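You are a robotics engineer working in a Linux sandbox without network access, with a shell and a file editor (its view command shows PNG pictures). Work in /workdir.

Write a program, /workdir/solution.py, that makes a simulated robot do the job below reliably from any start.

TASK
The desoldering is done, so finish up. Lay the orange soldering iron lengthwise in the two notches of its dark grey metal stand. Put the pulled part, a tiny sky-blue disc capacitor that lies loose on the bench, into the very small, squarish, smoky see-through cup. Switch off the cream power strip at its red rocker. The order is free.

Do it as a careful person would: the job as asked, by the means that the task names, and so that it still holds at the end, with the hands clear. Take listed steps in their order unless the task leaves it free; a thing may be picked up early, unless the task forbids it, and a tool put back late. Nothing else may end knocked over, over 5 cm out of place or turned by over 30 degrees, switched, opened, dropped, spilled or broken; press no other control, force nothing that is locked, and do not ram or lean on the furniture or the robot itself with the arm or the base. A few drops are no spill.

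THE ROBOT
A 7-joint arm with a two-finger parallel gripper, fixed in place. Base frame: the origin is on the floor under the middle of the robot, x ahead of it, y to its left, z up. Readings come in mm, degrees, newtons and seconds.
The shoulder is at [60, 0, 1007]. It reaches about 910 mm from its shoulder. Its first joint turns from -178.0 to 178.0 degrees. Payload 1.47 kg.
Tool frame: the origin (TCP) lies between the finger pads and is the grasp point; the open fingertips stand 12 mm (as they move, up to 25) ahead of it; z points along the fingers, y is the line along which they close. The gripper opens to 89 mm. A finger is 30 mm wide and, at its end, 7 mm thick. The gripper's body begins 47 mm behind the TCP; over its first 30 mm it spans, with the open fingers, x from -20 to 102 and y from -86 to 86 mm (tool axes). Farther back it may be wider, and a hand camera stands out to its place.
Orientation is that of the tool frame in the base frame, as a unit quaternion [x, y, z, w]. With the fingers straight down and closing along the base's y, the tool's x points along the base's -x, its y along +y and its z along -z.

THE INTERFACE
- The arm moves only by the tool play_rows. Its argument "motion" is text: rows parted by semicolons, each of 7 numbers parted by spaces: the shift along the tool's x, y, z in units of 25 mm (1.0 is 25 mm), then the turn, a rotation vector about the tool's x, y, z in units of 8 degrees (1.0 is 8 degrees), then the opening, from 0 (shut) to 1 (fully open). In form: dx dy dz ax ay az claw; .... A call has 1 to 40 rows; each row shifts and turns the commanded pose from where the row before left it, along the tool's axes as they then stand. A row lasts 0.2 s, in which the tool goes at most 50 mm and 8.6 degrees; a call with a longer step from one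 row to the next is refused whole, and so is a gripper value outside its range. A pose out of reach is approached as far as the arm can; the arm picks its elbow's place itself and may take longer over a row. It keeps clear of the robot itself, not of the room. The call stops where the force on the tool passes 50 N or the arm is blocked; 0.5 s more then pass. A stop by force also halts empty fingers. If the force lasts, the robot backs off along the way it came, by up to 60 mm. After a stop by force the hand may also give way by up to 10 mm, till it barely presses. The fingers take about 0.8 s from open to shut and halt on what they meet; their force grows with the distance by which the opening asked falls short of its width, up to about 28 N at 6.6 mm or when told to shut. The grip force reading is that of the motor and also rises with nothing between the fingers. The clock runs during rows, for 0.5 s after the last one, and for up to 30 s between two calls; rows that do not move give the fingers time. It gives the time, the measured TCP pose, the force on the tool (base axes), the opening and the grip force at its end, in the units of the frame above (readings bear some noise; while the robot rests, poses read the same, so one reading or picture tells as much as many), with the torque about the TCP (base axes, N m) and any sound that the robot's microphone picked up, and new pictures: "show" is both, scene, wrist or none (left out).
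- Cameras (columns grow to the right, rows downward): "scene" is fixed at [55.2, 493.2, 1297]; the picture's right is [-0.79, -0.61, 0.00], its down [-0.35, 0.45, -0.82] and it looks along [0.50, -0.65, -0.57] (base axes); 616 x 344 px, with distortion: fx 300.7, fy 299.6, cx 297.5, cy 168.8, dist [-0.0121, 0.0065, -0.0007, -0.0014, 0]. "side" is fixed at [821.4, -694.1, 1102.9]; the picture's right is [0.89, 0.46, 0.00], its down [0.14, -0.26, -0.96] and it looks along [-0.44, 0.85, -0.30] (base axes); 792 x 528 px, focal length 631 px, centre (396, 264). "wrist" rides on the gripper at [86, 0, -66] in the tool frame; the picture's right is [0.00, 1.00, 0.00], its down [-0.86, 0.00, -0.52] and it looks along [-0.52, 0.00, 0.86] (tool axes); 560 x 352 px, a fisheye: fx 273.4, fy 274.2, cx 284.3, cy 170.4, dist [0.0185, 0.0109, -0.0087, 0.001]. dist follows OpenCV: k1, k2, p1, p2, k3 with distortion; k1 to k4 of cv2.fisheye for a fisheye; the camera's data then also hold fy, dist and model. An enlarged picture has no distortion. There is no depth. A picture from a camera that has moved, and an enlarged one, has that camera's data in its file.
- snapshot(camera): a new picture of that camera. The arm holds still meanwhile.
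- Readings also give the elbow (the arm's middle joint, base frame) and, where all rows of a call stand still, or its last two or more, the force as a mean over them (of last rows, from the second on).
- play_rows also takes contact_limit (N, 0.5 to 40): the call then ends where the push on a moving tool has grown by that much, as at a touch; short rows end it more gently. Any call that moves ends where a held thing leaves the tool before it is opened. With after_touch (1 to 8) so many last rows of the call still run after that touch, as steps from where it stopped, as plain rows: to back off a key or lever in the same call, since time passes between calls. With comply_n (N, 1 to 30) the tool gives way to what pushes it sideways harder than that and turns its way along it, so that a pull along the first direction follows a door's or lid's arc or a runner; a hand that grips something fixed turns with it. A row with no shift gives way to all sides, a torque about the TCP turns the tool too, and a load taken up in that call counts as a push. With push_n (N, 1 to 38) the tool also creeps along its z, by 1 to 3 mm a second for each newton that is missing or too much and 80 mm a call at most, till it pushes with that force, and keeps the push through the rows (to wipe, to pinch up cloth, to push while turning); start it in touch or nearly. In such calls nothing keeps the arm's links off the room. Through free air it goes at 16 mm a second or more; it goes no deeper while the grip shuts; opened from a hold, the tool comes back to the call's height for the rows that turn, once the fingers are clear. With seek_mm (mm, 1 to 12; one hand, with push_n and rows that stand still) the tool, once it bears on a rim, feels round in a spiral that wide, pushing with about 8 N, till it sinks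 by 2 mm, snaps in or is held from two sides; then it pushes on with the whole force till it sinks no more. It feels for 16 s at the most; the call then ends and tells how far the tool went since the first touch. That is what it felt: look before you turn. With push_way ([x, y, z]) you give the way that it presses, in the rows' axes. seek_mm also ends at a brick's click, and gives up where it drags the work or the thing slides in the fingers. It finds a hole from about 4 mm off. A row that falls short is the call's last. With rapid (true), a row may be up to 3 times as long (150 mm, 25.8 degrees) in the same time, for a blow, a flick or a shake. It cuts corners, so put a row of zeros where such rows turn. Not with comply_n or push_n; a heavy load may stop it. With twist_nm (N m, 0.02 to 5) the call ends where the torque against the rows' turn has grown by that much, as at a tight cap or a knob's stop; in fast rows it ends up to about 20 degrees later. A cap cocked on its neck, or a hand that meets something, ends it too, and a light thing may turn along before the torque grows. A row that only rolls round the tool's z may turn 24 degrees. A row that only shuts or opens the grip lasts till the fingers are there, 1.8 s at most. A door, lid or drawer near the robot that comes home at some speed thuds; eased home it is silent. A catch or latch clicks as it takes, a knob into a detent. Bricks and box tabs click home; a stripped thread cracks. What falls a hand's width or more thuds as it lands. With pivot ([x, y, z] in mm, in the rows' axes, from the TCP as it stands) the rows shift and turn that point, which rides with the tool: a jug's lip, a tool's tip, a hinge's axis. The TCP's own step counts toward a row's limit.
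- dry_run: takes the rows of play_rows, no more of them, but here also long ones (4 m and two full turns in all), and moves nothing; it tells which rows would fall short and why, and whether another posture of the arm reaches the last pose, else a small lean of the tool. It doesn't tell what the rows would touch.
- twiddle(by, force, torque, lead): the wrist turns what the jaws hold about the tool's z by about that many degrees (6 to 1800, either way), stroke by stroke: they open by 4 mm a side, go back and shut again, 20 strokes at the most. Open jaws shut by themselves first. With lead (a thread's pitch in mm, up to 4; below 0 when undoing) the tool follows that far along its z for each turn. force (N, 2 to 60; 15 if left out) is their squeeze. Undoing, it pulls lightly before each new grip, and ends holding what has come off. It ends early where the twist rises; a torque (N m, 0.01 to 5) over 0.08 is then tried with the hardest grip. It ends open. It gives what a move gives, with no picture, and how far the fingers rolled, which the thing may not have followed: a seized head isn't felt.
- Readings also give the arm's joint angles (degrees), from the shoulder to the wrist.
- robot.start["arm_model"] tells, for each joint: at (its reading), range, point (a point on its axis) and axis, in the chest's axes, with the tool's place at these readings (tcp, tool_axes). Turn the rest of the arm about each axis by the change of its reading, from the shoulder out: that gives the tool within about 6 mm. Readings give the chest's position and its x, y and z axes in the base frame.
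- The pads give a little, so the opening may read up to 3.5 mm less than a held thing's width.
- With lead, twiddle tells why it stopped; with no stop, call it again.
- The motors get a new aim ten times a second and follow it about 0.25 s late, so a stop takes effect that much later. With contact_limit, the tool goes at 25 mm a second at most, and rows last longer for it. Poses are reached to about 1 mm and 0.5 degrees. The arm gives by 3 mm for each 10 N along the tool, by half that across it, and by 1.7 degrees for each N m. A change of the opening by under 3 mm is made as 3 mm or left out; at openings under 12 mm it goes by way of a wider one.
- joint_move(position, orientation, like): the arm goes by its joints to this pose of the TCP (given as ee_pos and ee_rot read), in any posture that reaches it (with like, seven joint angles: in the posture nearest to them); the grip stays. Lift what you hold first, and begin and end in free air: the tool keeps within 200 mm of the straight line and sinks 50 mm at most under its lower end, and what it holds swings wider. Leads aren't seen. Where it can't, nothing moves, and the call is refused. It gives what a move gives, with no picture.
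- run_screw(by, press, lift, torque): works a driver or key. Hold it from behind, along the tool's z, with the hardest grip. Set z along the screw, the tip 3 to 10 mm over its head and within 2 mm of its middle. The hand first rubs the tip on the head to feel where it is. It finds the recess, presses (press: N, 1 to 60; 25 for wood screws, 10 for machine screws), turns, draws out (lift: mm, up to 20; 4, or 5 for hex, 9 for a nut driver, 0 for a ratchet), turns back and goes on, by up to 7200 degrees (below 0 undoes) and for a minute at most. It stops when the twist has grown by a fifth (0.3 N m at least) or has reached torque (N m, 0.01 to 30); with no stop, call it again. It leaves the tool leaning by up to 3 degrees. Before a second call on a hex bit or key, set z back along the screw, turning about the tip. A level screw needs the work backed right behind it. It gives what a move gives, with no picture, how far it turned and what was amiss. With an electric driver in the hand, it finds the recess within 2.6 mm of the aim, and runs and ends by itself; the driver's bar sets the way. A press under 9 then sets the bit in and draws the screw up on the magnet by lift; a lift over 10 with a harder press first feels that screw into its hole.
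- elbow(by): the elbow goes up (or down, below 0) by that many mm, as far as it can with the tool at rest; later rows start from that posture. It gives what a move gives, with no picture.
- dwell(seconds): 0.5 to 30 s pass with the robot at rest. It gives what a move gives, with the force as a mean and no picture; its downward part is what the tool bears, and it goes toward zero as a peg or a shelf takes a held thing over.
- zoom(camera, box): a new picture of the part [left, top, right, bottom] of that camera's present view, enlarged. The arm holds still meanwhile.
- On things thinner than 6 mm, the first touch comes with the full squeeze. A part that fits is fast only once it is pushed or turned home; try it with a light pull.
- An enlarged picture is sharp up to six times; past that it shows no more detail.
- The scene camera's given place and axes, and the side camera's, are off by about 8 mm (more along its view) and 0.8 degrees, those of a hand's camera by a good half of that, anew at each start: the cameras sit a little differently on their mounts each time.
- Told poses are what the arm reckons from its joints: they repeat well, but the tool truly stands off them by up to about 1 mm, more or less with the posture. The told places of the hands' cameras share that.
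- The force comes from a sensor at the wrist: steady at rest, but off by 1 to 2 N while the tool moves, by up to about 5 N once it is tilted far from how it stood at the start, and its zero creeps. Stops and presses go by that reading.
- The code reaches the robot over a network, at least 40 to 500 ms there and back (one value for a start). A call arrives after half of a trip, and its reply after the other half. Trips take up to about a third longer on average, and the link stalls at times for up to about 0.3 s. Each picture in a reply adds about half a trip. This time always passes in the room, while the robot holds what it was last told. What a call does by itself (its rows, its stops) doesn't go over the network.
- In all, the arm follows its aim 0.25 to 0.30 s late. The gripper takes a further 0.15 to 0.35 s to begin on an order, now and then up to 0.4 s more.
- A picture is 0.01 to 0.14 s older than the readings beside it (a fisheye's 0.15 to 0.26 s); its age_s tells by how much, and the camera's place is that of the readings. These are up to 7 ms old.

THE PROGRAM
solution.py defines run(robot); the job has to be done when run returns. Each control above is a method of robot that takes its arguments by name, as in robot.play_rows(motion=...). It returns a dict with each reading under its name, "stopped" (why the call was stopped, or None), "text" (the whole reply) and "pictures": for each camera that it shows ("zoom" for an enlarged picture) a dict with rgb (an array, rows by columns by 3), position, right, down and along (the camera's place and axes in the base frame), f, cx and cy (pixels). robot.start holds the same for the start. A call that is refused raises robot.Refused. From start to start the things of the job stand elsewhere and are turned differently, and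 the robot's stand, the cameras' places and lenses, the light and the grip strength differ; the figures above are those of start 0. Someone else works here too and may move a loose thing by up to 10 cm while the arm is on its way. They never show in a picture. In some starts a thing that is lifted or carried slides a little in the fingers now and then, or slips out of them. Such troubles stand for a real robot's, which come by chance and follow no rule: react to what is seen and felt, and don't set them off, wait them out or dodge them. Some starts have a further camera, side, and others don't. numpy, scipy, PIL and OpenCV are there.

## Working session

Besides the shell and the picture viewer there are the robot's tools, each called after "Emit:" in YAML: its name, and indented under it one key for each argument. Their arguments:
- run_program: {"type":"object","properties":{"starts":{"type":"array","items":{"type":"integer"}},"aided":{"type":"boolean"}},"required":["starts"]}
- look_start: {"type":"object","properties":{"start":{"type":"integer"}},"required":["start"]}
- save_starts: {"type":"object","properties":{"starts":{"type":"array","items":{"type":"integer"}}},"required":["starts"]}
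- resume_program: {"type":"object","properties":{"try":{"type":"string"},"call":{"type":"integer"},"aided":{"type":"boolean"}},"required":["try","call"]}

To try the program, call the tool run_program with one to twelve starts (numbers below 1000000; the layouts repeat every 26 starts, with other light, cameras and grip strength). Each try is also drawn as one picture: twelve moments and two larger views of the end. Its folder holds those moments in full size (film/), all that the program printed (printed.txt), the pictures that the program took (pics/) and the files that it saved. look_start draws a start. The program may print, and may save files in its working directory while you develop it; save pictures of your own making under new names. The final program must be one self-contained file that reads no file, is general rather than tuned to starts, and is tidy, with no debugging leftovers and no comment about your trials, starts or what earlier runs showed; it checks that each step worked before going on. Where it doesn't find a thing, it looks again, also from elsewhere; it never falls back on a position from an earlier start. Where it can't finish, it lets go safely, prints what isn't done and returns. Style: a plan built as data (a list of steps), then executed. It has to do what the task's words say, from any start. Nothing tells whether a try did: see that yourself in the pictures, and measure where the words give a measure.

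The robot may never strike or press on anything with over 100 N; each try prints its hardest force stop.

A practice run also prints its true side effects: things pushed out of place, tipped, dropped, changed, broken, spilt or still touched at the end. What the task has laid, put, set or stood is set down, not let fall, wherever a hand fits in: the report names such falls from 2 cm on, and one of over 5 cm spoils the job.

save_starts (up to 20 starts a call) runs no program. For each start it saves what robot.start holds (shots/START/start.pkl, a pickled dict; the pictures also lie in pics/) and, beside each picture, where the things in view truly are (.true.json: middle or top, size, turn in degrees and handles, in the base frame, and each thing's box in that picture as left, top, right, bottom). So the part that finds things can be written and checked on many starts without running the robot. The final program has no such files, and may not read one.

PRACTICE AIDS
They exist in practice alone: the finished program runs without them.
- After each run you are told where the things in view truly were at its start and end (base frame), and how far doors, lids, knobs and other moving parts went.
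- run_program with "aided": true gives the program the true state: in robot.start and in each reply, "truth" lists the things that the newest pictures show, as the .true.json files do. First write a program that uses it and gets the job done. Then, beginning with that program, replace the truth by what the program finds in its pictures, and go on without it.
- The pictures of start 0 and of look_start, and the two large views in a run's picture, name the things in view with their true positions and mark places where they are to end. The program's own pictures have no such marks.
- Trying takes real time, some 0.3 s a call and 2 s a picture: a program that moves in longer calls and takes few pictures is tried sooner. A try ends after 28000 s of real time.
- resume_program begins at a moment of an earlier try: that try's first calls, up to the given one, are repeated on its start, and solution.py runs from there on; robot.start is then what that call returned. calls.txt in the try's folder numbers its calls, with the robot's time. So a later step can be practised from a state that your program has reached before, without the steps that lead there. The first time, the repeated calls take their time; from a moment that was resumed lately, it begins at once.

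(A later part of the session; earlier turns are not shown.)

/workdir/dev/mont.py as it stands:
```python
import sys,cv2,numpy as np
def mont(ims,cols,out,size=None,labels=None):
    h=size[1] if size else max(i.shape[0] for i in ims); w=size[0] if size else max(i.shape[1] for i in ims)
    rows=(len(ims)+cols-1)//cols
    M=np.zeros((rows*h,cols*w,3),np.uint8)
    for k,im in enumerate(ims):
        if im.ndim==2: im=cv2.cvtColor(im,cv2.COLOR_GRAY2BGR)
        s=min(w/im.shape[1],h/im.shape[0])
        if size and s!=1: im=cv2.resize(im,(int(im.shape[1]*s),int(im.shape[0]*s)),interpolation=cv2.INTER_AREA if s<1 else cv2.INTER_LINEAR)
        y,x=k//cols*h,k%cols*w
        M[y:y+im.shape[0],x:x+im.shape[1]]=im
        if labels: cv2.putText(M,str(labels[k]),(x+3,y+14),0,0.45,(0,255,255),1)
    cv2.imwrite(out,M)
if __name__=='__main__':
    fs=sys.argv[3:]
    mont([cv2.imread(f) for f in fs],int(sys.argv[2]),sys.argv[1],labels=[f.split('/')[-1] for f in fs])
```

```bash
cd /workdir && ls -la . src dev && cat src/00_head.py src/10_motion.py src/20_camera.py
```

```text
.:
total 48
drwxr-xr-x  8 agent agent  4096 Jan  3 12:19 .
drwxr-xr-x 22 root  root   4096 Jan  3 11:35 ..
drwxr-xr-x  2 agent agent  4096 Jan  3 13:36 dev
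drwxr-xr-x  2 agent agent  4096 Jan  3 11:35 pics
drwxr-xr-x 67 agent agent  4096 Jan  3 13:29 runs
drwxr-xr-x 42 agent agent  4096 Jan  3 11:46 shots
-rw-r--r--  1 agent agent 14492 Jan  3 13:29 solution.py
drwxr-xr-x  2 agent agent  4096 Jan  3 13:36 src
drwxr-xr-x  3 agent agent  4096 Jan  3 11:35 start0

dev:
total 23016
drwxr-xr-x 2 agent agent    4096 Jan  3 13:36 .
drwxr-xr-x 8 agent agent    4096 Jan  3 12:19 ..
-rw-r--r-- 1 agent agent     453 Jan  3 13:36 P.py
-rw-r--r-- 1 agent agent    6243 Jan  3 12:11 aided.py
-rw-r--r-- 1 agent agent    7368 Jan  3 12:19 aided2.py
-rw-r--r-- 1 agent agent    4905 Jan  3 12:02 ba.py
-rw-r--r-- 1 agent agent    3925 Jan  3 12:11 base0.py
-rw-r--r-- 1 agent agent 1587833 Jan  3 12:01 cup.png
-rw-r--r-- 1 agent agent    1442 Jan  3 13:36 e_cal.py
-rw-r--r-- 1 agent agent 2423076 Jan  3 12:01 fingers.png
-rw-r--r-- 1 agent agent 1952181 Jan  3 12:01 iron.png
-rw-r--r-- 1 agent agent    1313 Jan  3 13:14 lay.py
-rw-r--r-- 1 agent agent  159426 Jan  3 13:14 layouts.pkl
-rw-r--r-- 1 agent agent     310 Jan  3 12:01 lib.py
-rw-r--r-- 1 agent agent 2790282 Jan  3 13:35 m.png
-rw-r--r-- 1 agent agent 2784302 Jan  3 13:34 m2.png
-rw-r--r-- 1 agent agent     455 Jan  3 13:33 mkdata.py
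-rw-r--r-- 1 agent agent     868 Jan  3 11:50 mont.py
-rw-r--r-- 1 agent agent 2948243 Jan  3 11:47 scene0.png
-rw-r--r-- 1 agent agent 2930579 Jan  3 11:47 scene1.png
-rw-r--r-- 1 agent agent 2606889 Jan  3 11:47 scene2.png
-rw-r--r-- 1 agent agent 3265615 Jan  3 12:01 stand.png
-rw-r--r-- 1 agent agent     275 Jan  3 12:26 sum.sh
-rw-r--r-- 1 agent agent    5284 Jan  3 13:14 t_cord.py
-rw-r--r-- 1 agent agent    5750 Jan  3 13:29 t_cord2.py
-rw-r--r-- 1 agent agent     598 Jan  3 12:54 t_slip.py
-rw-r--r-- 1 agent agent     645 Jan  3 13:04 t_sw.py
-rw-r--r-- 1 agent agent     360 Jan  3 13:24 v1.py
-rw-r--r-- 1 agent agent     335 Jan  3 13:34 v2.py
-rw-r--r-- 1 agent agent     931 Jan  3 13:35 v3.py

src:
total 28
drwxr-xr-x 2 agent agent 4096 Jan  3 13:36 .
drwxr-xr-x 8 agent agent 4096 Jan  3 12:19 ..
-rw-r--r-- 1 agent agent  632 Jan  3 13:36 00_head.py
-rw-r--r-- 1 agent agent 8154 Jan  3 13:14 10_motion.py
-rw-r--r-- 1 agent agent 5320 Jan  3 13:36 20_camera.py
from dataclasses import dataclass, field, replace
from itertools import combinations, product

import cv2
import numpy as np
from scipy.optimize import least_squares, minimize
from scipy.spatial.transform import Rotation

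UP = np.array([0.0, 0.0, 1.0])

# The arm and its hand (mm, degrees).
SHOULDER = np.array([60.0, 0.0, 1007.0])
UPPER_ARM, UPPER_ARM_BEND = 297.7, 10.2
FOREARM, FOREARM_BEND = 351.2, 12.75
WRIST_BACK, WRIST_ASIDE = 247.0, 76.0
FULL_OPENING = 89.0
CAMERA_IN_TOOL = np.array([86.0, 0.0, -65.0])
CAMERA_TILT = 31.2
CAMERA_VIEW = np.array([-np.sin(np.radians(CAMERA_TILT)), 0.0, np.cos(np.radians(CAMERA_TILT))])


# ---------------------------------------------------------------- geometry

def wrap(angle):
    return (angle + 180.0) % 360.0 - 180.0


def unit(angle):
    """The horizontal unit vector at this angle from the base's x."""
    return np.array([np.cos(np.radians(angle)), np.sin(np.radians(angle)), 0.0])


def bearing(vector):
    return float(np.degrees(np.arctan2(vector[1], vector[0])))


def normed(vector):
    return vector / np.linalg.norm(vector, axis=-1, keepdims=True)


def at_height(point, z):
    return np.array([point[0], point[1], z], float)


def apart(a, b):
    """The horizontal distance between two points."""
    return float(np.hypot(a[0] - b[0], a[1] - b[1]))


def azimuth(point):
    return bearing(point - SHOULDER)


def angle_about(axis, a, b):
    return float(np.degrees(np.arctan2(np.cross(a, b) @ axis, a @ b)))


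@dataclass
class Pose:
    """A tool pose: fingers down with the camera looking toward heading, then
    swung by lean (a horizontal vector in degrees, where the fingers point)."""
    pos: np.ndarray
    heading: float
    lean: np.ndarray = field(default_factory=lambda: np.zeros(3))

    @classmethod
    def of(cls, pos, rot):
        z = rot.apply(UP)
        size = np.hypot(z[0], z[1])
        lean = at_height(z, 0) / max(size, 1e-9) * np.degrees(np.arctan2(size, -z[2]))
        upright = Rotation.from_rotvec(np.cross(UP, lean), degrees=True) * rot
        return cls(np.array(pos, float), bearing(upright.apply([-1, 0, 0])), lean)

    @property
    def rot(self):
        swing = Rotation.from_rotvec(np.cross(self.lean, UP), degrees=True)
        return swing * Rotation.from_euler("yz", [180, self.heading], degrees=True)

    def point(self, in_tool):
        return self.pos + self.rot.apply(in_tool)

    def shifted(self, by):
        return replace(self, pos=self.pos + by)

    def lifted_to(self, z):
        return replace(self, pos=at_height(self.pos, z))


def pose_with(in_tool, target, heading, lean=np.zeros(3)):
    """The pose that brings a point riding with the tool onto a target."""
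    pose = Pose(np.zeros(3), heading, lean)
    return pose.shifted(target - pose.point(in_tool))


def posture(pose):
    """Elbow-up joint angles for a pose, and how far the arm is stretched."""
    y, z = pose.rot.apply([[0, 1, 0], [0, 0, 1]])
    forearm = unit(azimuth(pose.pos))
    for _ in range(5):
        wrist = pose.pos - WRIST_BACK * z - WRIST_ASIDE * normed(forearm - (forearm @ z) * z)
        j1, out, rise = azimuth(wrist), apart(wrist, SHOULDER), wrist[2] - SHOULDER[2]
        span = np.hypot(out, rise)
        cosines = [(span ** 2 + a * a - b * b) / (2 * span * a)
                   for a, b in ((UPPER_ARM, FOREARM), (FOREARM, UPPER_ARM))]
        above, below = np.degrees(np.arccos(np.clip(cosines, -1, 1)))
        slope = np.degrees(np.arctan2(out, rise))
        j2, pitch = slope - above - UPPER_ARM_BEND, slope + below + FOREARM_BEND
        forearm = unit(j1) * np.sin(np.radians(pitch)) + UP * np.cos(np.radians(pitch))
    hinge = normed(np.cross(forearm, z))
    joints = [j1, j2, 0.0, pitch - j2, angle_about(forearm, unit(j1 + 90), hinge),
              angle_about(hinge, forearm, z), angle_about(z, -hinge, y)]
    return [float(j) for j in joints], float(span)


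def strain(pose, last_joint=163):
    """Zero for a pose that the arm reaches at ease, more the more awkward it is."""
    joints, span = posture(pose)
    excess = [span - (UPPER_ARM + FOREARM - 12), 250 - span, abs(joints[4]) - 75,
              18 - joints[5], abs(joints[6]) - last_joint]
    return float(np.sum(np.maximum(excess, 0)))


def roll_between(start, goal, joint7):
    """The change of heading that keeps the last joint inside its range."""
    def nominal(pose):
        return wrap(180 + azimuth(pose.pos) - pose.heading)
    if abs(wrap(nominal(goal) - nominal(start))) < 15:
        return wrap(goal.heading - start.heading)
    first = joint7 + wrap(nominal(start) - joint7)
    last = posture(goal)[0][6]
    last += wrap(nominal(goal) - last)
    return azimuth(goal.pos) - azimuth(start.pos) - (last - first)


# --------------------------------------------------------------------- arm

class Setback(Exception):
    """A step went wrong in a way that a fresh attempt may mend."""


class Arm:
    """Moves the tool, and keeps track of the pose that was last commanded."""

    def __init__(self, robot):
        self.robot = robot
        self.reply = robot.start
        self.aim = self.pose
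        self.claw = 1.0

    @property
    def pose(self):
        return Pose.of(self.reply["ee_pos"], Rotation.from_quat(self.reply["ee_rot"]))

    @property
    def width(self):
        return self.reply["grip_width"]

    @property
    def force(self):
        return np.array(self.reply["force"], float)

    @property
    def stopped(self):
        return self.reply["stopped"]

    def _path(self, goal, step, turn):
        """Poses from the aim to a goal, on an arc round the shoulder."""
        start = self.aim
        roll = roll_between(start, goal, self.reply["joint angles"][6])
        a, b = (np.array([azimuth(p.pos), apart(p.pos, SHOULDER), p.pos[2]]) for p in (start, goal))
        length = np.linalg.norm((b - a) * [np.radians(max(a[1], b[1])), 1, 1])
        swing = abs(roll) + np.linalg.norm(goal.lean - start.lean)
        rows = int(np.ceil(max(length / step, swing / turn, 1)))
        for share in np.arange(1, rows + 1) / rows:
            angle, radius, z = a + (b - a) * share
            yield Pose(at_height(SHOULDER + radius * unit(angle), z), start.heading + roll * share,
                       start.lean + (goal.lean - start.lean) * share)

    def _row(self, a, b):
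        shift = a.rot.inv().apply(b.pos - a.pos) / 25.0
        turn = (a.rot.inv() * b.rot).as_rotvec(degrees=True) / 8.0
        return " ".join("%.5f" % v for v in (*shift, *turn, self.claw))

    def move(self, goal, step=35.0, turn=7.5, **options):
        """Go to a pose by rows of at most step mm; True if nothing stopped the move."""
        path = list(self._path(goal, step, turn))
        for first in range(0, len(path), 40):
            part = [self.aim] + path[first:first + 40]
            motion = ";".join(self._row(a, b) for a, b in zip(part, part[1:]))
            self.reply = self.robot.play_rows(motion=motion, **options)
            self.aim = part[-1]
            off = np.linalg.norm(self.pose.pos - self.aim.pos)
            if self.stopped or off > 4 + np.linalg.norm(self.force):
                self.aim = self.pose
                return False
        return True

    def glide(self, goal, step=35.0, turn=7.5, **options):
        """A move through free air, which has to arrive."""
        if not self.move(goal, step, turn, **options):
            raise Setback(self.stopped or "the arm fell short of a pose")

    def settle(self, goal):
        """Trim away what the tool stands off a goal."""
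        for _ in range(2):
            miss = goal.pos - self.pose.pos
            if np.linalg.norm(miss) > 0.8:
                self.glide(self.aim.shifted(miss))

    def rise(self, z, step=25.0):
        if self.aim.pos[2] < z - 1:
            self.move(self.aim.lifted_to(z), step)

    def travel(self, goal, safe_z):
        """Bring the empty hand to a pose, high up and in an easy posture."""
        self.rise(safe_z)
        above = goal.lifted_to(max(goal.pos[2], safe_z))
        try:
            self.reply = self.robot.joint_move(position=above.pos.tolist(),
                                               orientation=above.rot.as_quat().tolist(),
                                               like=posture(above)[0])
            self.aim = self.pose
        except self.robot.Refused:
            self.glide(above)
        if np.linalg.norm(self.pose.pos - goal.pos) > 3:
            self.glide(goal)

    def grip(self, width):
        """Open or shut the fingers to this many mm, with the arm at rest."""
        self.claw = float(np.clip(width / FULL_OPENING, 0, 1))
        self.reply = self.robot.play_rows(motion=self._row(self.aim, self.aim))
        if self.stopped:
            self.aim = self.pose



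# ------------------------------------------------------------------ camera

class Picture:
    """An enlarged picture of the hand camera; mount corrects the camera's told
    place (mm) and axes (degrees), along and about its right, down and along."""

    def __init__(self, data, mount=np.zeros(6)):
        self.data = data
        self.rgb = np.ascontiguousarray(data["rgb"])
        told = np.array([data["right"], data["down"], data["along"]], float).T
        self.eye = np.array(data["position"], float) + told @ mount[:3]
        self.axes = told @ Rotation.from_rotvec(mount[3:], degrees=True).as_matrix()
        self.focal = float(data["f"])
        self.middle = np.array([data["cx"], data["cy"]], float) - 0.5

    def project(self, points):
        local = (points - self.eye) @ self.axes
        return self.middle + self.focal * local[..., :2] / np.maximum(local[..., 2:], 1.0)

    def rays(self, pixels):
        flat = (np.asarray(pixels, float) - self.middle) / self.focal
        return normed(np.concatenate([flat, np.ones_like(flat[..., :1])], -1) @ self.axes.T)

    def on_level(self, pixels, z):
        """Where the rays through pixels meet the level z."""
        rays = self.rays(pixels)
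        return self.eye + rays * (z - self.eye[2]) / np.minimum(rays[..., 2:], -0.05)

    def grain(self, point):
        """The size of a pixel at a point, in mm."""
        return float((point - self.eye) @ self.axes[:, 2]) / self.focal

    def shows(self, points, margin=3):
        pixels = self.project(points)
        size = np.array(self.rgb.shape[1::-1])
        return bool(np.all((pixels > margin) & (pixels < size - 1 - margin)))

    def plan_view(self, centre, reach, cell):
        """The level of centre redrawn as a map with x by column and y by row,
        and the place of each of its cells."""
        ticks = np.arange(-reach, reach + cell / 2, cell)
        places = centre + np.dstack([*np.meshgrid(ticks, ticks), np.zeros((len(ticks),) * 2)])
        image = blurred(self.rgb.astype(np.float32), max(0.5, 0.5 * cell / self.grain(centre)))
        pixels = self.project(places).astype(np.float32)
        return cv2.remap(image, pixels, None, cv2.INTER_LINEAR, borderMode=cv2.BORDER_REPLICATE), places


def blurred(image, sigma):
    return cv2.GaussianBlur(image, (0, 0), sigma)


def crossing(first, second, pixels):
    """For matched pixels of two pictures: by how much their rays miss each other
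    (mm), the height at which they cross, and the sine of their angle."""
    a, b = first.rays(pixels[0]), second.rays(pixels[1])
    between = second.eye - first.eye
    normal = np.cross(a, b)
    sine = np.maximum(np.linalg.norm(normal, axis=1), 1e-4)
    depth = np.sum(np.cross(between, b) * normal, 1) / sine ** 2
    spread = np.hypot(*(np.linalg.norm(np.cross(between, ray), axis=1) for ray in (a, b)))
    return 500.0 * (normal @ between) / spread, first.eye[2] + depth * a[:, 2], sine


def match_pictures(pictures):
    """Pixels that show the same spot, for each pair of pictures that overlap."""
    sift = cv2.SIFT_create(1500, contrastThreshold=0.012)
    greys = [np.sqrt(cv2.cvtColor(p.rgb, cv2.COLOR_RGB2GRAY) * 255.0).astype(np.uint8) for p in pictures]
    spots = [sift.detectAndCompute(grey, None) for grey in greys]
    pairs = []
    for i, j in combinations(range(len(pictures)), 2):
        if min(len(spots[i][0]), len(spots[j][0])) < 20:
            continue
        ranked = cv2.BFMatcher().knnMatch(spots[i][1], spots[j][1], k=2)
        pixels = np.array([[spots[i][0][best.queryIdx].pt, spots[j][0][best.trainIdx].pt]
                           for best, rival in ranked if best.distance < 0.7 * rival.distance])
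        if len(pixels) < 8:
            continue
        pixels = pixels.swapaxes(0, 1) - 0.25
        miss, _, sine = crossing(pictures[i], pictures[j], pixels)
        sound = (np.abs(miss) < 18) & (sine > 0.1) & (np.linalg.norm(pixels[0] - pixels[1], axis=1) > 3)
        if sound.sum() >= 8:
            pairs.append((i, j, pixels[:, sound][:, :150]))
    return pairs


def calibrate(pictures):
    """The camera's mount and the bench's height that make overlapping pictures
    agree, or None if they share too little."""
    pairs = match_pictures(pictures)
    if len(pairs) < 4:
        return None

    def crossings(mount):
        mounted = [Picture(p.data, mount) for p in pictures]
        return [crossing(mounted[i], mounted[j], pixels) for i, j, pixels in pairs]

    def misfit(guess, tolerance, flat):
        parts = [guess[:3] / [3, 3, 4], guess[3:6] / 0.3]
        for miss, height, sine in crossings(guess[:6]):
            for error in (miss, flat * (height - guess[6]) * sine):
                soft = np.sign(error) * tolerance * np.sqrt(np.log1p((error / tolerance) ** 2))
                parts.append(soft / np.sqrt(1 + len(error) / 5))
        return np.concatenate(parts)

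    guess = least_squares(misfit, np.zeros(7), args=(4.0, 0.0), max_nfev=20).x
    heights = np.concatenate([height for _, height, _ in crossings(guess[:6])])
    heights = heights[(heights > SHOULDER[2] - 600) & (heights < SHOULDER[2])]
    guess[6] = max(heights, key=lambda z: np.sum(np.abs(heights - z) < 4))
    guess = least_squares(misfit, guess, args=(1.2, 1.0), max_nfev=25).x
    return guess[:6], float(guess[6])
```

```bash
cd /workdir && cat dev/aided2.py && cat dev/t_cord2.py && cat dev/t_sw.py
```

```text
import pickle,builtins
OUT=open('log.txt','w')
def print(*a): builtins.print(*a,file=OUT,flush=True)
LOG=[]
def run(robot):
    try: job(robot)
    except Exception as e:
        import traceback; print(traceback.format_exc()); builtins.print('EXC',repr(e))
    for c in LOG: c['png']=cv2.imencode('.jpg' if 0 else '.png',c.pop('rgb'))[1]
    pickle.dump(LOG,open('log.pkl','wb'))
def job(robot):
    a=Arm(robot); T={}; T0={}; Z=720; SAFE=Z+170
    def brief(tag):
        r=a.reply
        extra=[l[:60] for l in r['text'].split('\n') if not l.startswith(('time_s','ee_','force:','torque','grip_w','grasp_f','joint','elbow','chest'))]
        print(tag,r['time_s'],r['ee_pos'],'F',r['force'],'T',r['torque'],'w',r['grip_width'],'J',np.round(r['joint angles']).astype(int).tolist(),np.round(posture(a.pose)[0]).astype(int).tolist(),extra)
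    def upd(r):
        for t in r.get('truth') or []:
            o=T.get(t['name']); k='centre' if 'centre' in t else 'top'
            if o and k in o and np.linalg.norm(np.array(o[k])-t[k])>6 and 'cord' not in t['name']: print('   MOVED',t['name'],o[k],t[k],o.get('yaw'),t.get('yaw'),'at',r.get('tag'),a.pose.pos)
            T[t['name']]=t; T0.setdefault(t['name'],t)
    upd(robot.start)
    def zoom(tag,u,v,half):
        u=np.clip(u,half,560-half); v=np.clip(v,half,352-half)
        r=robot.zoom(camera='wrist',box=[int(u-half),int(v-half),int(u+half),int(v+half)])
        c=dict(r['pictures']['zoom']); c.update(tag=tag,tcp=a.pose.pos,quat=a.pose.rot.as_quat(),truth=r.get('truth'),joints=a.reply['joint angles'],width=a.width)
        LOG.append(c); upd(c)
    def view(P,dist,prefer=0,tilts=(CAMERA_TILT,15,0)):
        c=[]
        for t in tilts:
            for o in range(-150,151,15):
                h=azimuth(P)+180+o
                p=pose_with(CAMERA_IN_TOOL+dist*CAMERA_VIEW,P,h,-t*unit(h))
                c.append((10*strain(p)+abs(o-prefer)+6*(tilts[0]-t),p))
        return min(c,key=lambda x:x[0])[1]
    def look(tag,P,dist,half,prefer=0,tilts=(CAMERA_TILT,15,0),near=False):
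        p=view(P,dist,prefer,tilts)
        a.glide(p) if near else a.travel(p,SAFE)
        brief('look '+tag); zoom(tag,284,170,half)
    def pos(n): t=T[n]; return np.array(t.get('centre') or t['top'])
    CAP,CUP,IRON,REST='sky blue disc capacitor','small clear cup','orange soldering iron','iron rest'
    for az in [85,55,20,-15]:
        look('survey',at_height(SHOULDER+470*unit(az),Z),490,176)
    sw=T['red strip switch']; P=np.array(sw['handles'][0]); on=normed(np.cross(sw['axis'],UP)); h=bearing(on)+180
    look('switch_far',P,330,176)
    look('switch',P,200,60,60,(15,25),1); look('switch',P,200,60,-60,(15,25),1); look('switch',P,200,60,0,near=1)
    p=pose_with([-15,0,24.3],P-on*10+2*UP,h,20*on)
    a.claw=0; a.glide(p.shifted(45*UP)); zoom('switch_hover',284,200,60)
    a.glide(p.shifted(8*UP),20); a.move(p.shifted(-8*UP),1,contact_limit=3); brief('touch')
    for k in range(8):
        if 'click' in a.reply['text'] or np.linalg.norm(a.force)>42: break
        a.move(a.aim.shifted(-4*UP),2); brief('press')
    a.glide(p.shifted(60*UP),20); a.claw=1
    look('switch_off',P,200,60,0,near=1); look('switch_off',P,200,60,60,(15,25),1)
    for attempt in range(4):
      try:
        a.claw=1
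        look('cup',pos(CUP),300,110); look('cap_far',pos(CAP),300,110)
        for _ in range(3):
            C=pos(CAP); y=T[CAP]['yaw']
            p=min((Pose(at_height(C,Z+25),h) for h in (y,y+180)),key=lambda p:abs(posture(p)[0][6]))
            a.claw=.33; a.glide(p.shifted(55*UP)); brief('cap hover'); zoom('cap',284,180,60)
            if apart(C,pos(CAP))<2: break
        a.glide(p.shifted(6*UP),15); zoom('cap_near',284,220,50)
        a.move(p.shifted(-6*UP),.8,contact_limit=2.5); brief('touch')
        a.glide(a.aim.shifted(.6*UP)); a.grip(0); brief('shut')
        a.glide(a.aim.shifted(60*UP),15); brief('lift'); zoom('cap_held',284,220,40); print(T[CAP],a.pose.rot.inv().apply(pos(CAP)-a.pose.pos))
        for _ in range(3):
            U=pos(CUP)
            q=min((Pose(at_height(U,Z+25+75),p.heading+o) for o in range(-90,91,10)),key=lambda q:10*strain(q)+abs(q.heading-p.heading))
            a.glide(q,25); brief('carry'); zoom('cup_hover',284,190,70)
            if apart(U,pos(CUP))<2: break
        a.glide(q.lifted_to(Z+25+22),10); zoom('cup_low',284,220,60); print(T[CAP],a.pose.rot.inv().apply(pos(CAP)-a.pose.pos))
        a.grip(22); a.glide(a.aim.shifted(60*UP)); a.claw=1
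        look('cup_full',U,220,60,near=1); print(T[CAP]); break
      except Setback as e: print('SETBACK',e); brief('')
    for attempt in range(4):
      try:
        a.claw=1
        look('stand',pos(REST),320,130); look('stand',pos(REST),290,130,-60,(10,0),1)
        look('iron',pos(IRON),340,150)
        for _ in range(3):
            I=pos(IRON); y=T[IRON]['yaw']+180; S=pos(REST); ys=T[REST]['yaw']+90
            G=at_height(I-20*unit(y),Z+33); D=at_height(S-20*unit(ys),Z+64); c=[]
            for o in (0,180):
              for l in (0,8,16):
                g=Pose(G,y+o,l*unit(azimuth(G))); d=Pose(D,ys+o,(g.lean@unit(y))*unit(ys))
                c.append((abs(roll_between(g,d,posture(g)[0][6]))+3*l+10*(strain(g)+strain(d)+strain(g.lifted_to(Z+140))),g,d))
            cst,g,d=min(c,key=lambda x:x[0]); print('grip',cst,g,d,roll_between(g,d,posture(g)[0][6]))
            a.claw=.62; a.glide(g.lifted_to(Z+140)); brief('hover'); zoom('iron_hover',284,176,176)
            if apart(I,pos(IRON))<2: break
        a.glide(g.lifted_to(Z+75)); a.move(g,5,contact_limit=8); brief('down'); a.grip(0); brief('shut'); zoom('iron_shut',284,176,176)
        a.glide(g.lifted_to(Z+140),15); brief('lift'); zoom('iron_held',284,176,176); print(T[IRON],a.pose.rot.inv().apply(pos(IRON)-a.pose.pos))
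        for _ in range(3):
            side=unit(ys+90); side=side*np.sign(side@(a.pose.pos-D))
            a.glide(d.lifted_to(Z+170).shifted(100*side),20,5); brief('beside')
            zoom('stand_beside',284+(70 if side@a.pose.rot.apply([0,1,0])<0 else -70),176,176)
            if apart(S,pos(REST))<3:
                a.glide(d.lifted_to(Z+140),20,5); brief('over'); zoom('stand_hover',284,176,176); print(T[IRON],a.pose.rot.inv().apply(pos(IRON)-a.pose.pos))
            if apart(S,pos(REST))<3: break
            S=pos(REST); ys=T[REST]['yaw']+90; D=at_height(S-20*unit(ys),Z+64); d=replace(d,pos=D,heading=d.heading+wrap(2*(ys-d.heading))/2)
        a.glide(d.lifted_to(Z+82),10); a.move(d.lifted_to(Z+50),1.5,contact_limit=3); brief('seat')
        zoom('seated',284,176,176); print(T[IRON],a.pose.rot.inv().apply(pos(IRON)-a.pose.pos))
        a.grip(49); a.glide(a.aim.shifted(90*UP),15); a.claw=1
        look('done',S,320,140); print(T[IRON]); break
      except Setback as e: print('SETBACK',e); brief('')
    look('overview',at_height((S+P)/2,Z),490,176)
    look('overview',P+60*on+80*np.array(sw['axis']),330,176)
    out=[]
    for n,t in T.items():
        if n in (CAP,IRON) or 'cord' in n or 'centre' not in t: continue
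        d=np.linalg.norm(np.array(t['centre'])-T0[n]['centre']); r=abs(wrap(t.get('yaw',0)-T0[n].get('yaw',0)))
        if d>5 or r>5: out.append((n,round(d),round(r)))
    print('SHIFTS',out,'cap',(pos(CAP)-pos(CUP)).tolist(),'iron',(pos(IRON)-pos(REST)).tolist(),wrap(T[IRON]['yaw']+90-T[REST]['yaw']),T[IRON]['tilt'],'sw',T['red strip switch']['now'])
import pickle,builtins
OUT=open('log.txt','w')
def print(*a): builtins.print(*a,file=OUT,flush=True)
LOG=[]
CARRY=int("ZZZ"); STEP=14
def run(robot):
    try: job(robot)
    except Exception as e:
        import traceback; print(traceback.format_exc()); builtins.print('EXC',repr(e))
    for c in LOG: c['png']=cv2.imencode('.png',c.pop('rgb'))[1]
    pickle.dump(LOG,open('log.pkl','wb'))
def follow(a,path):
    for first in range(0,len(path),40):
        part=[a.aim]+path[first:first+40]
        a.reply=a.robot.play_rows(motion=";".join(a._row(p,q) for p,q in zip(part,part[1:])))
        a.aim=part[-1]
        if a.stopped or np.linalg.norm(a.pose.pos-a.aim.pos)>6:
            a.aim=a.pose; raise Setback(a.stopped or 'short')
ANCHOR=[None]
def swing(g,d,facing,roll,pivot,n):
    out=[]; C=ANCHOR[0]; IN=pivot; pivot=-130
    A=g.pos+pivot*unit(g.heading+facing); B=d.pos+pivot*unit(d.heading+facing)
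    b0=bearing(A-C); db=wrap(bearing(B-C)-b0); r0,r1=apart(A,C),apart(B,C)
    for t in np.arange(n+1)/n:
        s=np.clip((t-.2)/.6,0,1); bump=min(1,4*t,4*(1-t))
        h=g.heading+roll*s
        r=r0+(r1-r0)*s; r+=(min(r,min(r0,r1)*IN)-r)*bump
        E=at_height(C+r*unit(b0+db*s),g.pos[2]+bump*110)
        out.append(Pose(E-pivot*unit(h+facing),h))
    return out
def job(robot):
    a=Arm(robot); T={}; T0={}; Z=720; SAFE=Z+170
    def brief(tag):
        r=a.reply
        print(tag,r['time_s'],r['ee_pos'],'F',r['force'],'w',r['grip_width'],'J',np.round(r['joint angles']).astype(int).tolist())
    def upd(r):
        for t in r.get('truth') or []:
            T[t['name']]=t; T0.setdefault(t['name'],t)
    upd(robot.start)
    def zoom(tag,u,v,half):
        u=np.clip(u,half,560-half); v=np.clip(v,half,352-half)
        r=robot.zoom(camera='wrist',box=[int(u-half),int(v-half),int(u+half),int(v+half)])
        c=dict(r['pictures']['zoom']); c.update(tag=tag,tcp=a.pose.pos,quat=a.pose.rot.as_quat(),truth=r.get('truth'),joints=a.reply['joint angles'],width=a.width)
        LOG.append(c); upd(c)
    def view(P,dist,prefer=0,tilts=(CAMERA_TILT,15,0)):
        c=[]
        for t in tilts:
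            for o in range(-150,151,15):
                h=azimuth(P)+180+o
                p=pose_with(CAMERA_IN_TOOL+dist*CAMERA_VIEW,P,h,-t*unit(h))
                c.append((10*strain(p)+abs(o-prefer)+6*(tilts[0]-t),p))
        return min(c,key=lambda x:x[0])[1]
    def look(tag,P,dist,half,prefer=0,tilts=(CAMERA_TILT,15,0),near=False):
        p=view(P,dist,prefer,tilts)
        a.glide(p) if near else a.travel(p,SAFE)
        zoom(tag,284,170,half)
    def pos(n): t=T[n]; return np.array(t.get('centre') or t['top'])
    IRON,REST='orange soldering iron','iron rest'
    for az in [30,70]:
        look('survey',at_height(SHOULDER+470*unit(az),Z),490,176)
    sw=T['red strip switch']; P=np.array(sw['handles'][0]); on=normed(np.cross(sw['axis'],UP))
    look('before',P+60*on+80*np.array(sw['axis']),330,176)
    anchor=P+80*np.array(sw['axis'])+40*on; ANCHOR[0]=anchor
    for attempt in range(8):
      try:
        a.claw=1
        if attempt: look('iron',pos(IRON),400,176)
        I=pos(IRON); y=T[IRON]['yaw']+180; S=pos(REST); ys=T[REST]['yaw']+90
        G=at_height(I-20*unit(y),Z+CARRY); D=at_height(S-20*unit(ys),Z+CARRY); c=[]
        for o in (0,180):
          for roll in (wrap(ys-y),wrap(ys-y)-360*np.sign(wrap(ys-y))):
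            for pivot in (.65,.8,1):
                g=Pose(G,y+o); d=Pose(D,ys+o); path=swing(g,d,o,roll,pivot,24)
                j7=np.abs(np.unwrap([posture(p)[0][6] for p in path],period=360)).max()
                if j7>180: continue
                ends=[p.pos-125*unit(p.heading+o) for p in path]
                tw=np.abs(np.unwrap([wrap(p.heading+o-bearing(e-anchor)) for p,e in zip(path,ends)],period=360)).max()>180
                far=max(apart(p.pos-170*unit(p.heading+o),anchor) for p in path)
                c.append((100*pivot+far+300*tw+.3*j7+10*max(strain(p,180) for p in path),far,g,d,o,roll,pivot))
        c.sort(key=lambda x:x[0]); print([(round(x[0]),round(x[1]),x[4],round(x[5]),x[6]) for x in c])
        _,far,g,d,o,roll,pivot=c[0]
        print('ends',apart(G-170*unit(y),anchor),apart(D-170*unit(ys),anchor))
        a.claw=.62; a.travel(g.lifted_to(Z+140),SAFE); zoom('iron_hover',284,176,176)
        a.glide(g.lifted_to(Z+75)); a.move(g.lifted_to(Z+29),5,contact_limit=8); brief('down'); a.grip(0); brief('shut')
        a.glide(g,12); brief('lift'); zoom('iron_held',284,176,176)
        p=swing(g,d,o,roll,pivot,24); n=int(max(sum(np.linalg.norm(u.pos-v.pos) for u,v in zip(p,p[1:]))/STEP,abs(roll)/2.4,1)*1.3)
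        follow(a,swing(g,d,o,roll,pivot,n)[1:]); brief('over'); zoom('stand_hover',284,176,176)
        a.glide(d.lifted_to(Z+96),10);  zoom('stand_low',284,176,176); print(T[IRON],a.pose.rot.inv().apply(pos(IRON)-a.pose.pos))
        a.glide(d.lifted_to(Z+78),10); a.move(d.lifted_to(Z+46),1.5,contact_limit=3); brief('seat')
        for w in (30,33,36,39):
            a.grip(w); zoom('opening',284,176,176); print('OPEN',a.width,T[IRON]['tilt'],T[IRON]['centre'])
        a.grip(49); a.glide(a.aim.shifted(90*UP),15); a.claw=1
        look('done',S,320,140); break
      except Setback as e: print('SETBACK',e); brief('')
    look('overview',P+60*on+80*np.array(sw['axis']),330,176)
    look('overview',at_height((S+P)/2,Z),490,176)
    out=[]
    for n,t in T.items():
        if n in (IRON,) or 'cord' in n or 'centre' not in t: continue
        d=np.linalg.norm(np.array(t['centre'])-T0[n]['centre']); r=abs(wrap(t.get('yaw',0)-T0[n].get('yaw',0)))
        if d>5 or r>5: out.append((n.split()[-1],round(d),round(r)))
    print('SHIFTS',out,'iron',(pos(IRON)-pos(REST)).tolist(),wrap(T[IRON]['yaw']+90-T[REST]['yaw']),T[IRON]['tilt'])
def run(robot):
    a=Arm(robot)
    P=np.array([678.,207,755]); on=normed(np.cross([-0.11, 0.99, 0.0],UP)); h=bearing(on)+180
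    p=pose_with([-15,0,24.3],P-on*10.5+2*UP,h,20*on)
    a.claw=0; a.glide(p.shifted(45*UP))
    a.glide(p.shifted(8*UP),20); a.move(p.shifted(-8*UP),1,contact_limit=3)
    t=a.pose.pos
    for k in range(12):
        print(a.reply['ee_pos'],a.aim.pos.round(1),a.reply['force'],'click' in a.reply['text'])
        if 'click' in a.reply['text'] or np.linalg.norm(a.force)>43: break
        drift=(a.pose.pos-t)@on
        a.move(a.aim.shifted(-3.5*UP-on*(1.2+np.clip(drift,-1.2,2))),2)
    a.glide(p.shifted(60*UP),20)
```

```bash
cd /workdir && cat dev/lib.py dev/P.py dev/mkdata.py dev/e_cal.py dev/sum.sh; ls runs; ls -la /tmp/*.pkl
```

```text
import sys,pickle,cv2,numpy as np,glob,os
sys.path.insert(0,'/workdir/dev')
from mont import mont
def load(run):
    L=pickle.load(open(f'{run}/log.pkl','rb'))
    for c in L:
        if 'png' in c: c['rgb']=cv2.imdecode(c.pop('png'),1)
    return L
def bgr(c): return np.ascontiguousarray(c['rgb'][...,::-1])
import glob as _g
for _f in sorted(_g.glob('/workdir/src/[0-3]*.py')): exec(compile(open(_f).read(),_f,'exec'))
from lib import *
import time
def truth(c,name):
    t=[t for t in c['truth'] or [] if t['name']==name]; return t[0] if t else None
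CAP,CUP,IRON,REST,SW,STAND='sky blue disc capacitor','small clear cup','orange soldering iron','iron rest','red strip switch','soldering iron rest'
np.set_printoptions(precision=2,suppress=True,linewidth=200)
from lib import *
D={}
for r in sorted(glob.glob('../runs/009*')+glob.glob('../runs/010*')+glob.glob('../runs/008*')):
    D[int(r.split('start')[1])]=load(r)
pickle.dump(D,open('/tmp/data.pkl','wb'))
print(sorted(D))
for n in range(40):
    s=pickle.load(open(f'../shots/{n}/start.pkl','rb'))
    if n<3 or abs(s['chest position'][2]-1007)>1 or np.abs(s['chest position'][:2]).max()>1: print(n,s['chest position'],s['ee_pos'],s['arm_model']['point'][0])
from P import *
from multiprocessing import Pool
D=pickle.load(open('/tmp/data.pkl','rb'))
def capxy(p):
    im=p.rgb.astype(float); m=((im[...,2]-im[...,0])/(im[...,2]+im[...,0]+10)>.35).astype(np.uint8)
    n,lab,st,cen=cv2.connectedComponentsWithStats(m); k=1+np.argmin(np.hypot(*(cen[1:]-280).T)+1000*(st[1:,4]<30)); 
    v,u=np.nonzero(lab==k); return p.on_level([(u.min()+u.max())/2,(v.min()+v.max())/2],722)
def job(n):
    cv2.setNumThreads(1)
    L=D[n]; out=[]
    seen=set(); first=[]
    for c in L:
        if c['tag']=='iron_hover': break
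        first.append(c)
    for tags in (('survey',),('survey','switch_far','cup','cap_far','stand','iron')):
        t=time.time(); m,b=calibrate([Picture(c) for c in first if c['tag'] in tags]); e=[]
        for tag in ('cap_far','cap'):
            c=[c for c in L if c['tag']==tag][0]; T=truth(c,CAP); P=np.array(T['centre'])+3.5*unit(T['yaw'])
            e.append((capxy(Picture(c,m))-P)[:2])
        out.append((m,b,np.concatenate(e),time.time()-t))
    return n,out
if __name__=='__main__':
    print(D[1][0]['cx'],D[1][0]['cy'],D[1][0]['f'])
    R=Pool(4).map(job,sorted(D))
    for n,out in R: print(n,' | '.join(f'{m} {b:.1f} {e}' for m,b,e,t in out),round(out[1][3]))
    for k in (0,1): print(np.sqrt(np.mean([o[k][2]**2 for n,o in R],0)),np.mean([o[k][2] for n,o in R],0),np.std([o[k][1] for n,o in R]))
    pickle.dump({n:o[1][0] for n,o in R},open('/tmp/mounts.pkl','wb'))
for d in "$@"; do echo "== $d"; grep -E "SETBACK|SHIFTS|Error" $d/log.txt | cut -c1-250; grep MOVED $d/log.txt | grep -v -E "(disc capacitor.* at (cap_held|cup_hover|cup_low|cup_full))|(soldering iron \[.* at (iron_held|stand_beside|stand_hover|seated))" | cut -c1-170; done
003_start0
004_start0
005_start30
006_start0
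007_start1
007_start2
007_start3
007_start4
007_start5
007_start6
008_start1
008_start2
009_start10
009_start11
009_start12
009_start13
009_start14
009_start15
009_start16
009_start4
009_start6
009_start7
009_start8
009_start9
010_start17
010_start18
010_start19
010_start20
010_start21
010_start22
010_start23
010_start24
010_start25
010_start26
010_start29
010_start31
011_start29
012_start29
013_start16
013_start18
013_start20
013_start21
013_start31
013_start8
014_start16
014_start18
014_start21
014_start31
014_start8
015_start10
015_start18
015_start34
015_start44
015_start8
016_start18
016_start34
016_start44
016_start8
017_start18
017_start31
017_start44
017_start8
018_start18
018_start34
018_start8
-rw-r--r-- 1 agent agent 795542413 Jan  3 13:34 /tmp/data.pkl
-rw-r--r-- 1 agent agent      2610 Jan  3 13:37 /tmp/mounts.pkl
```

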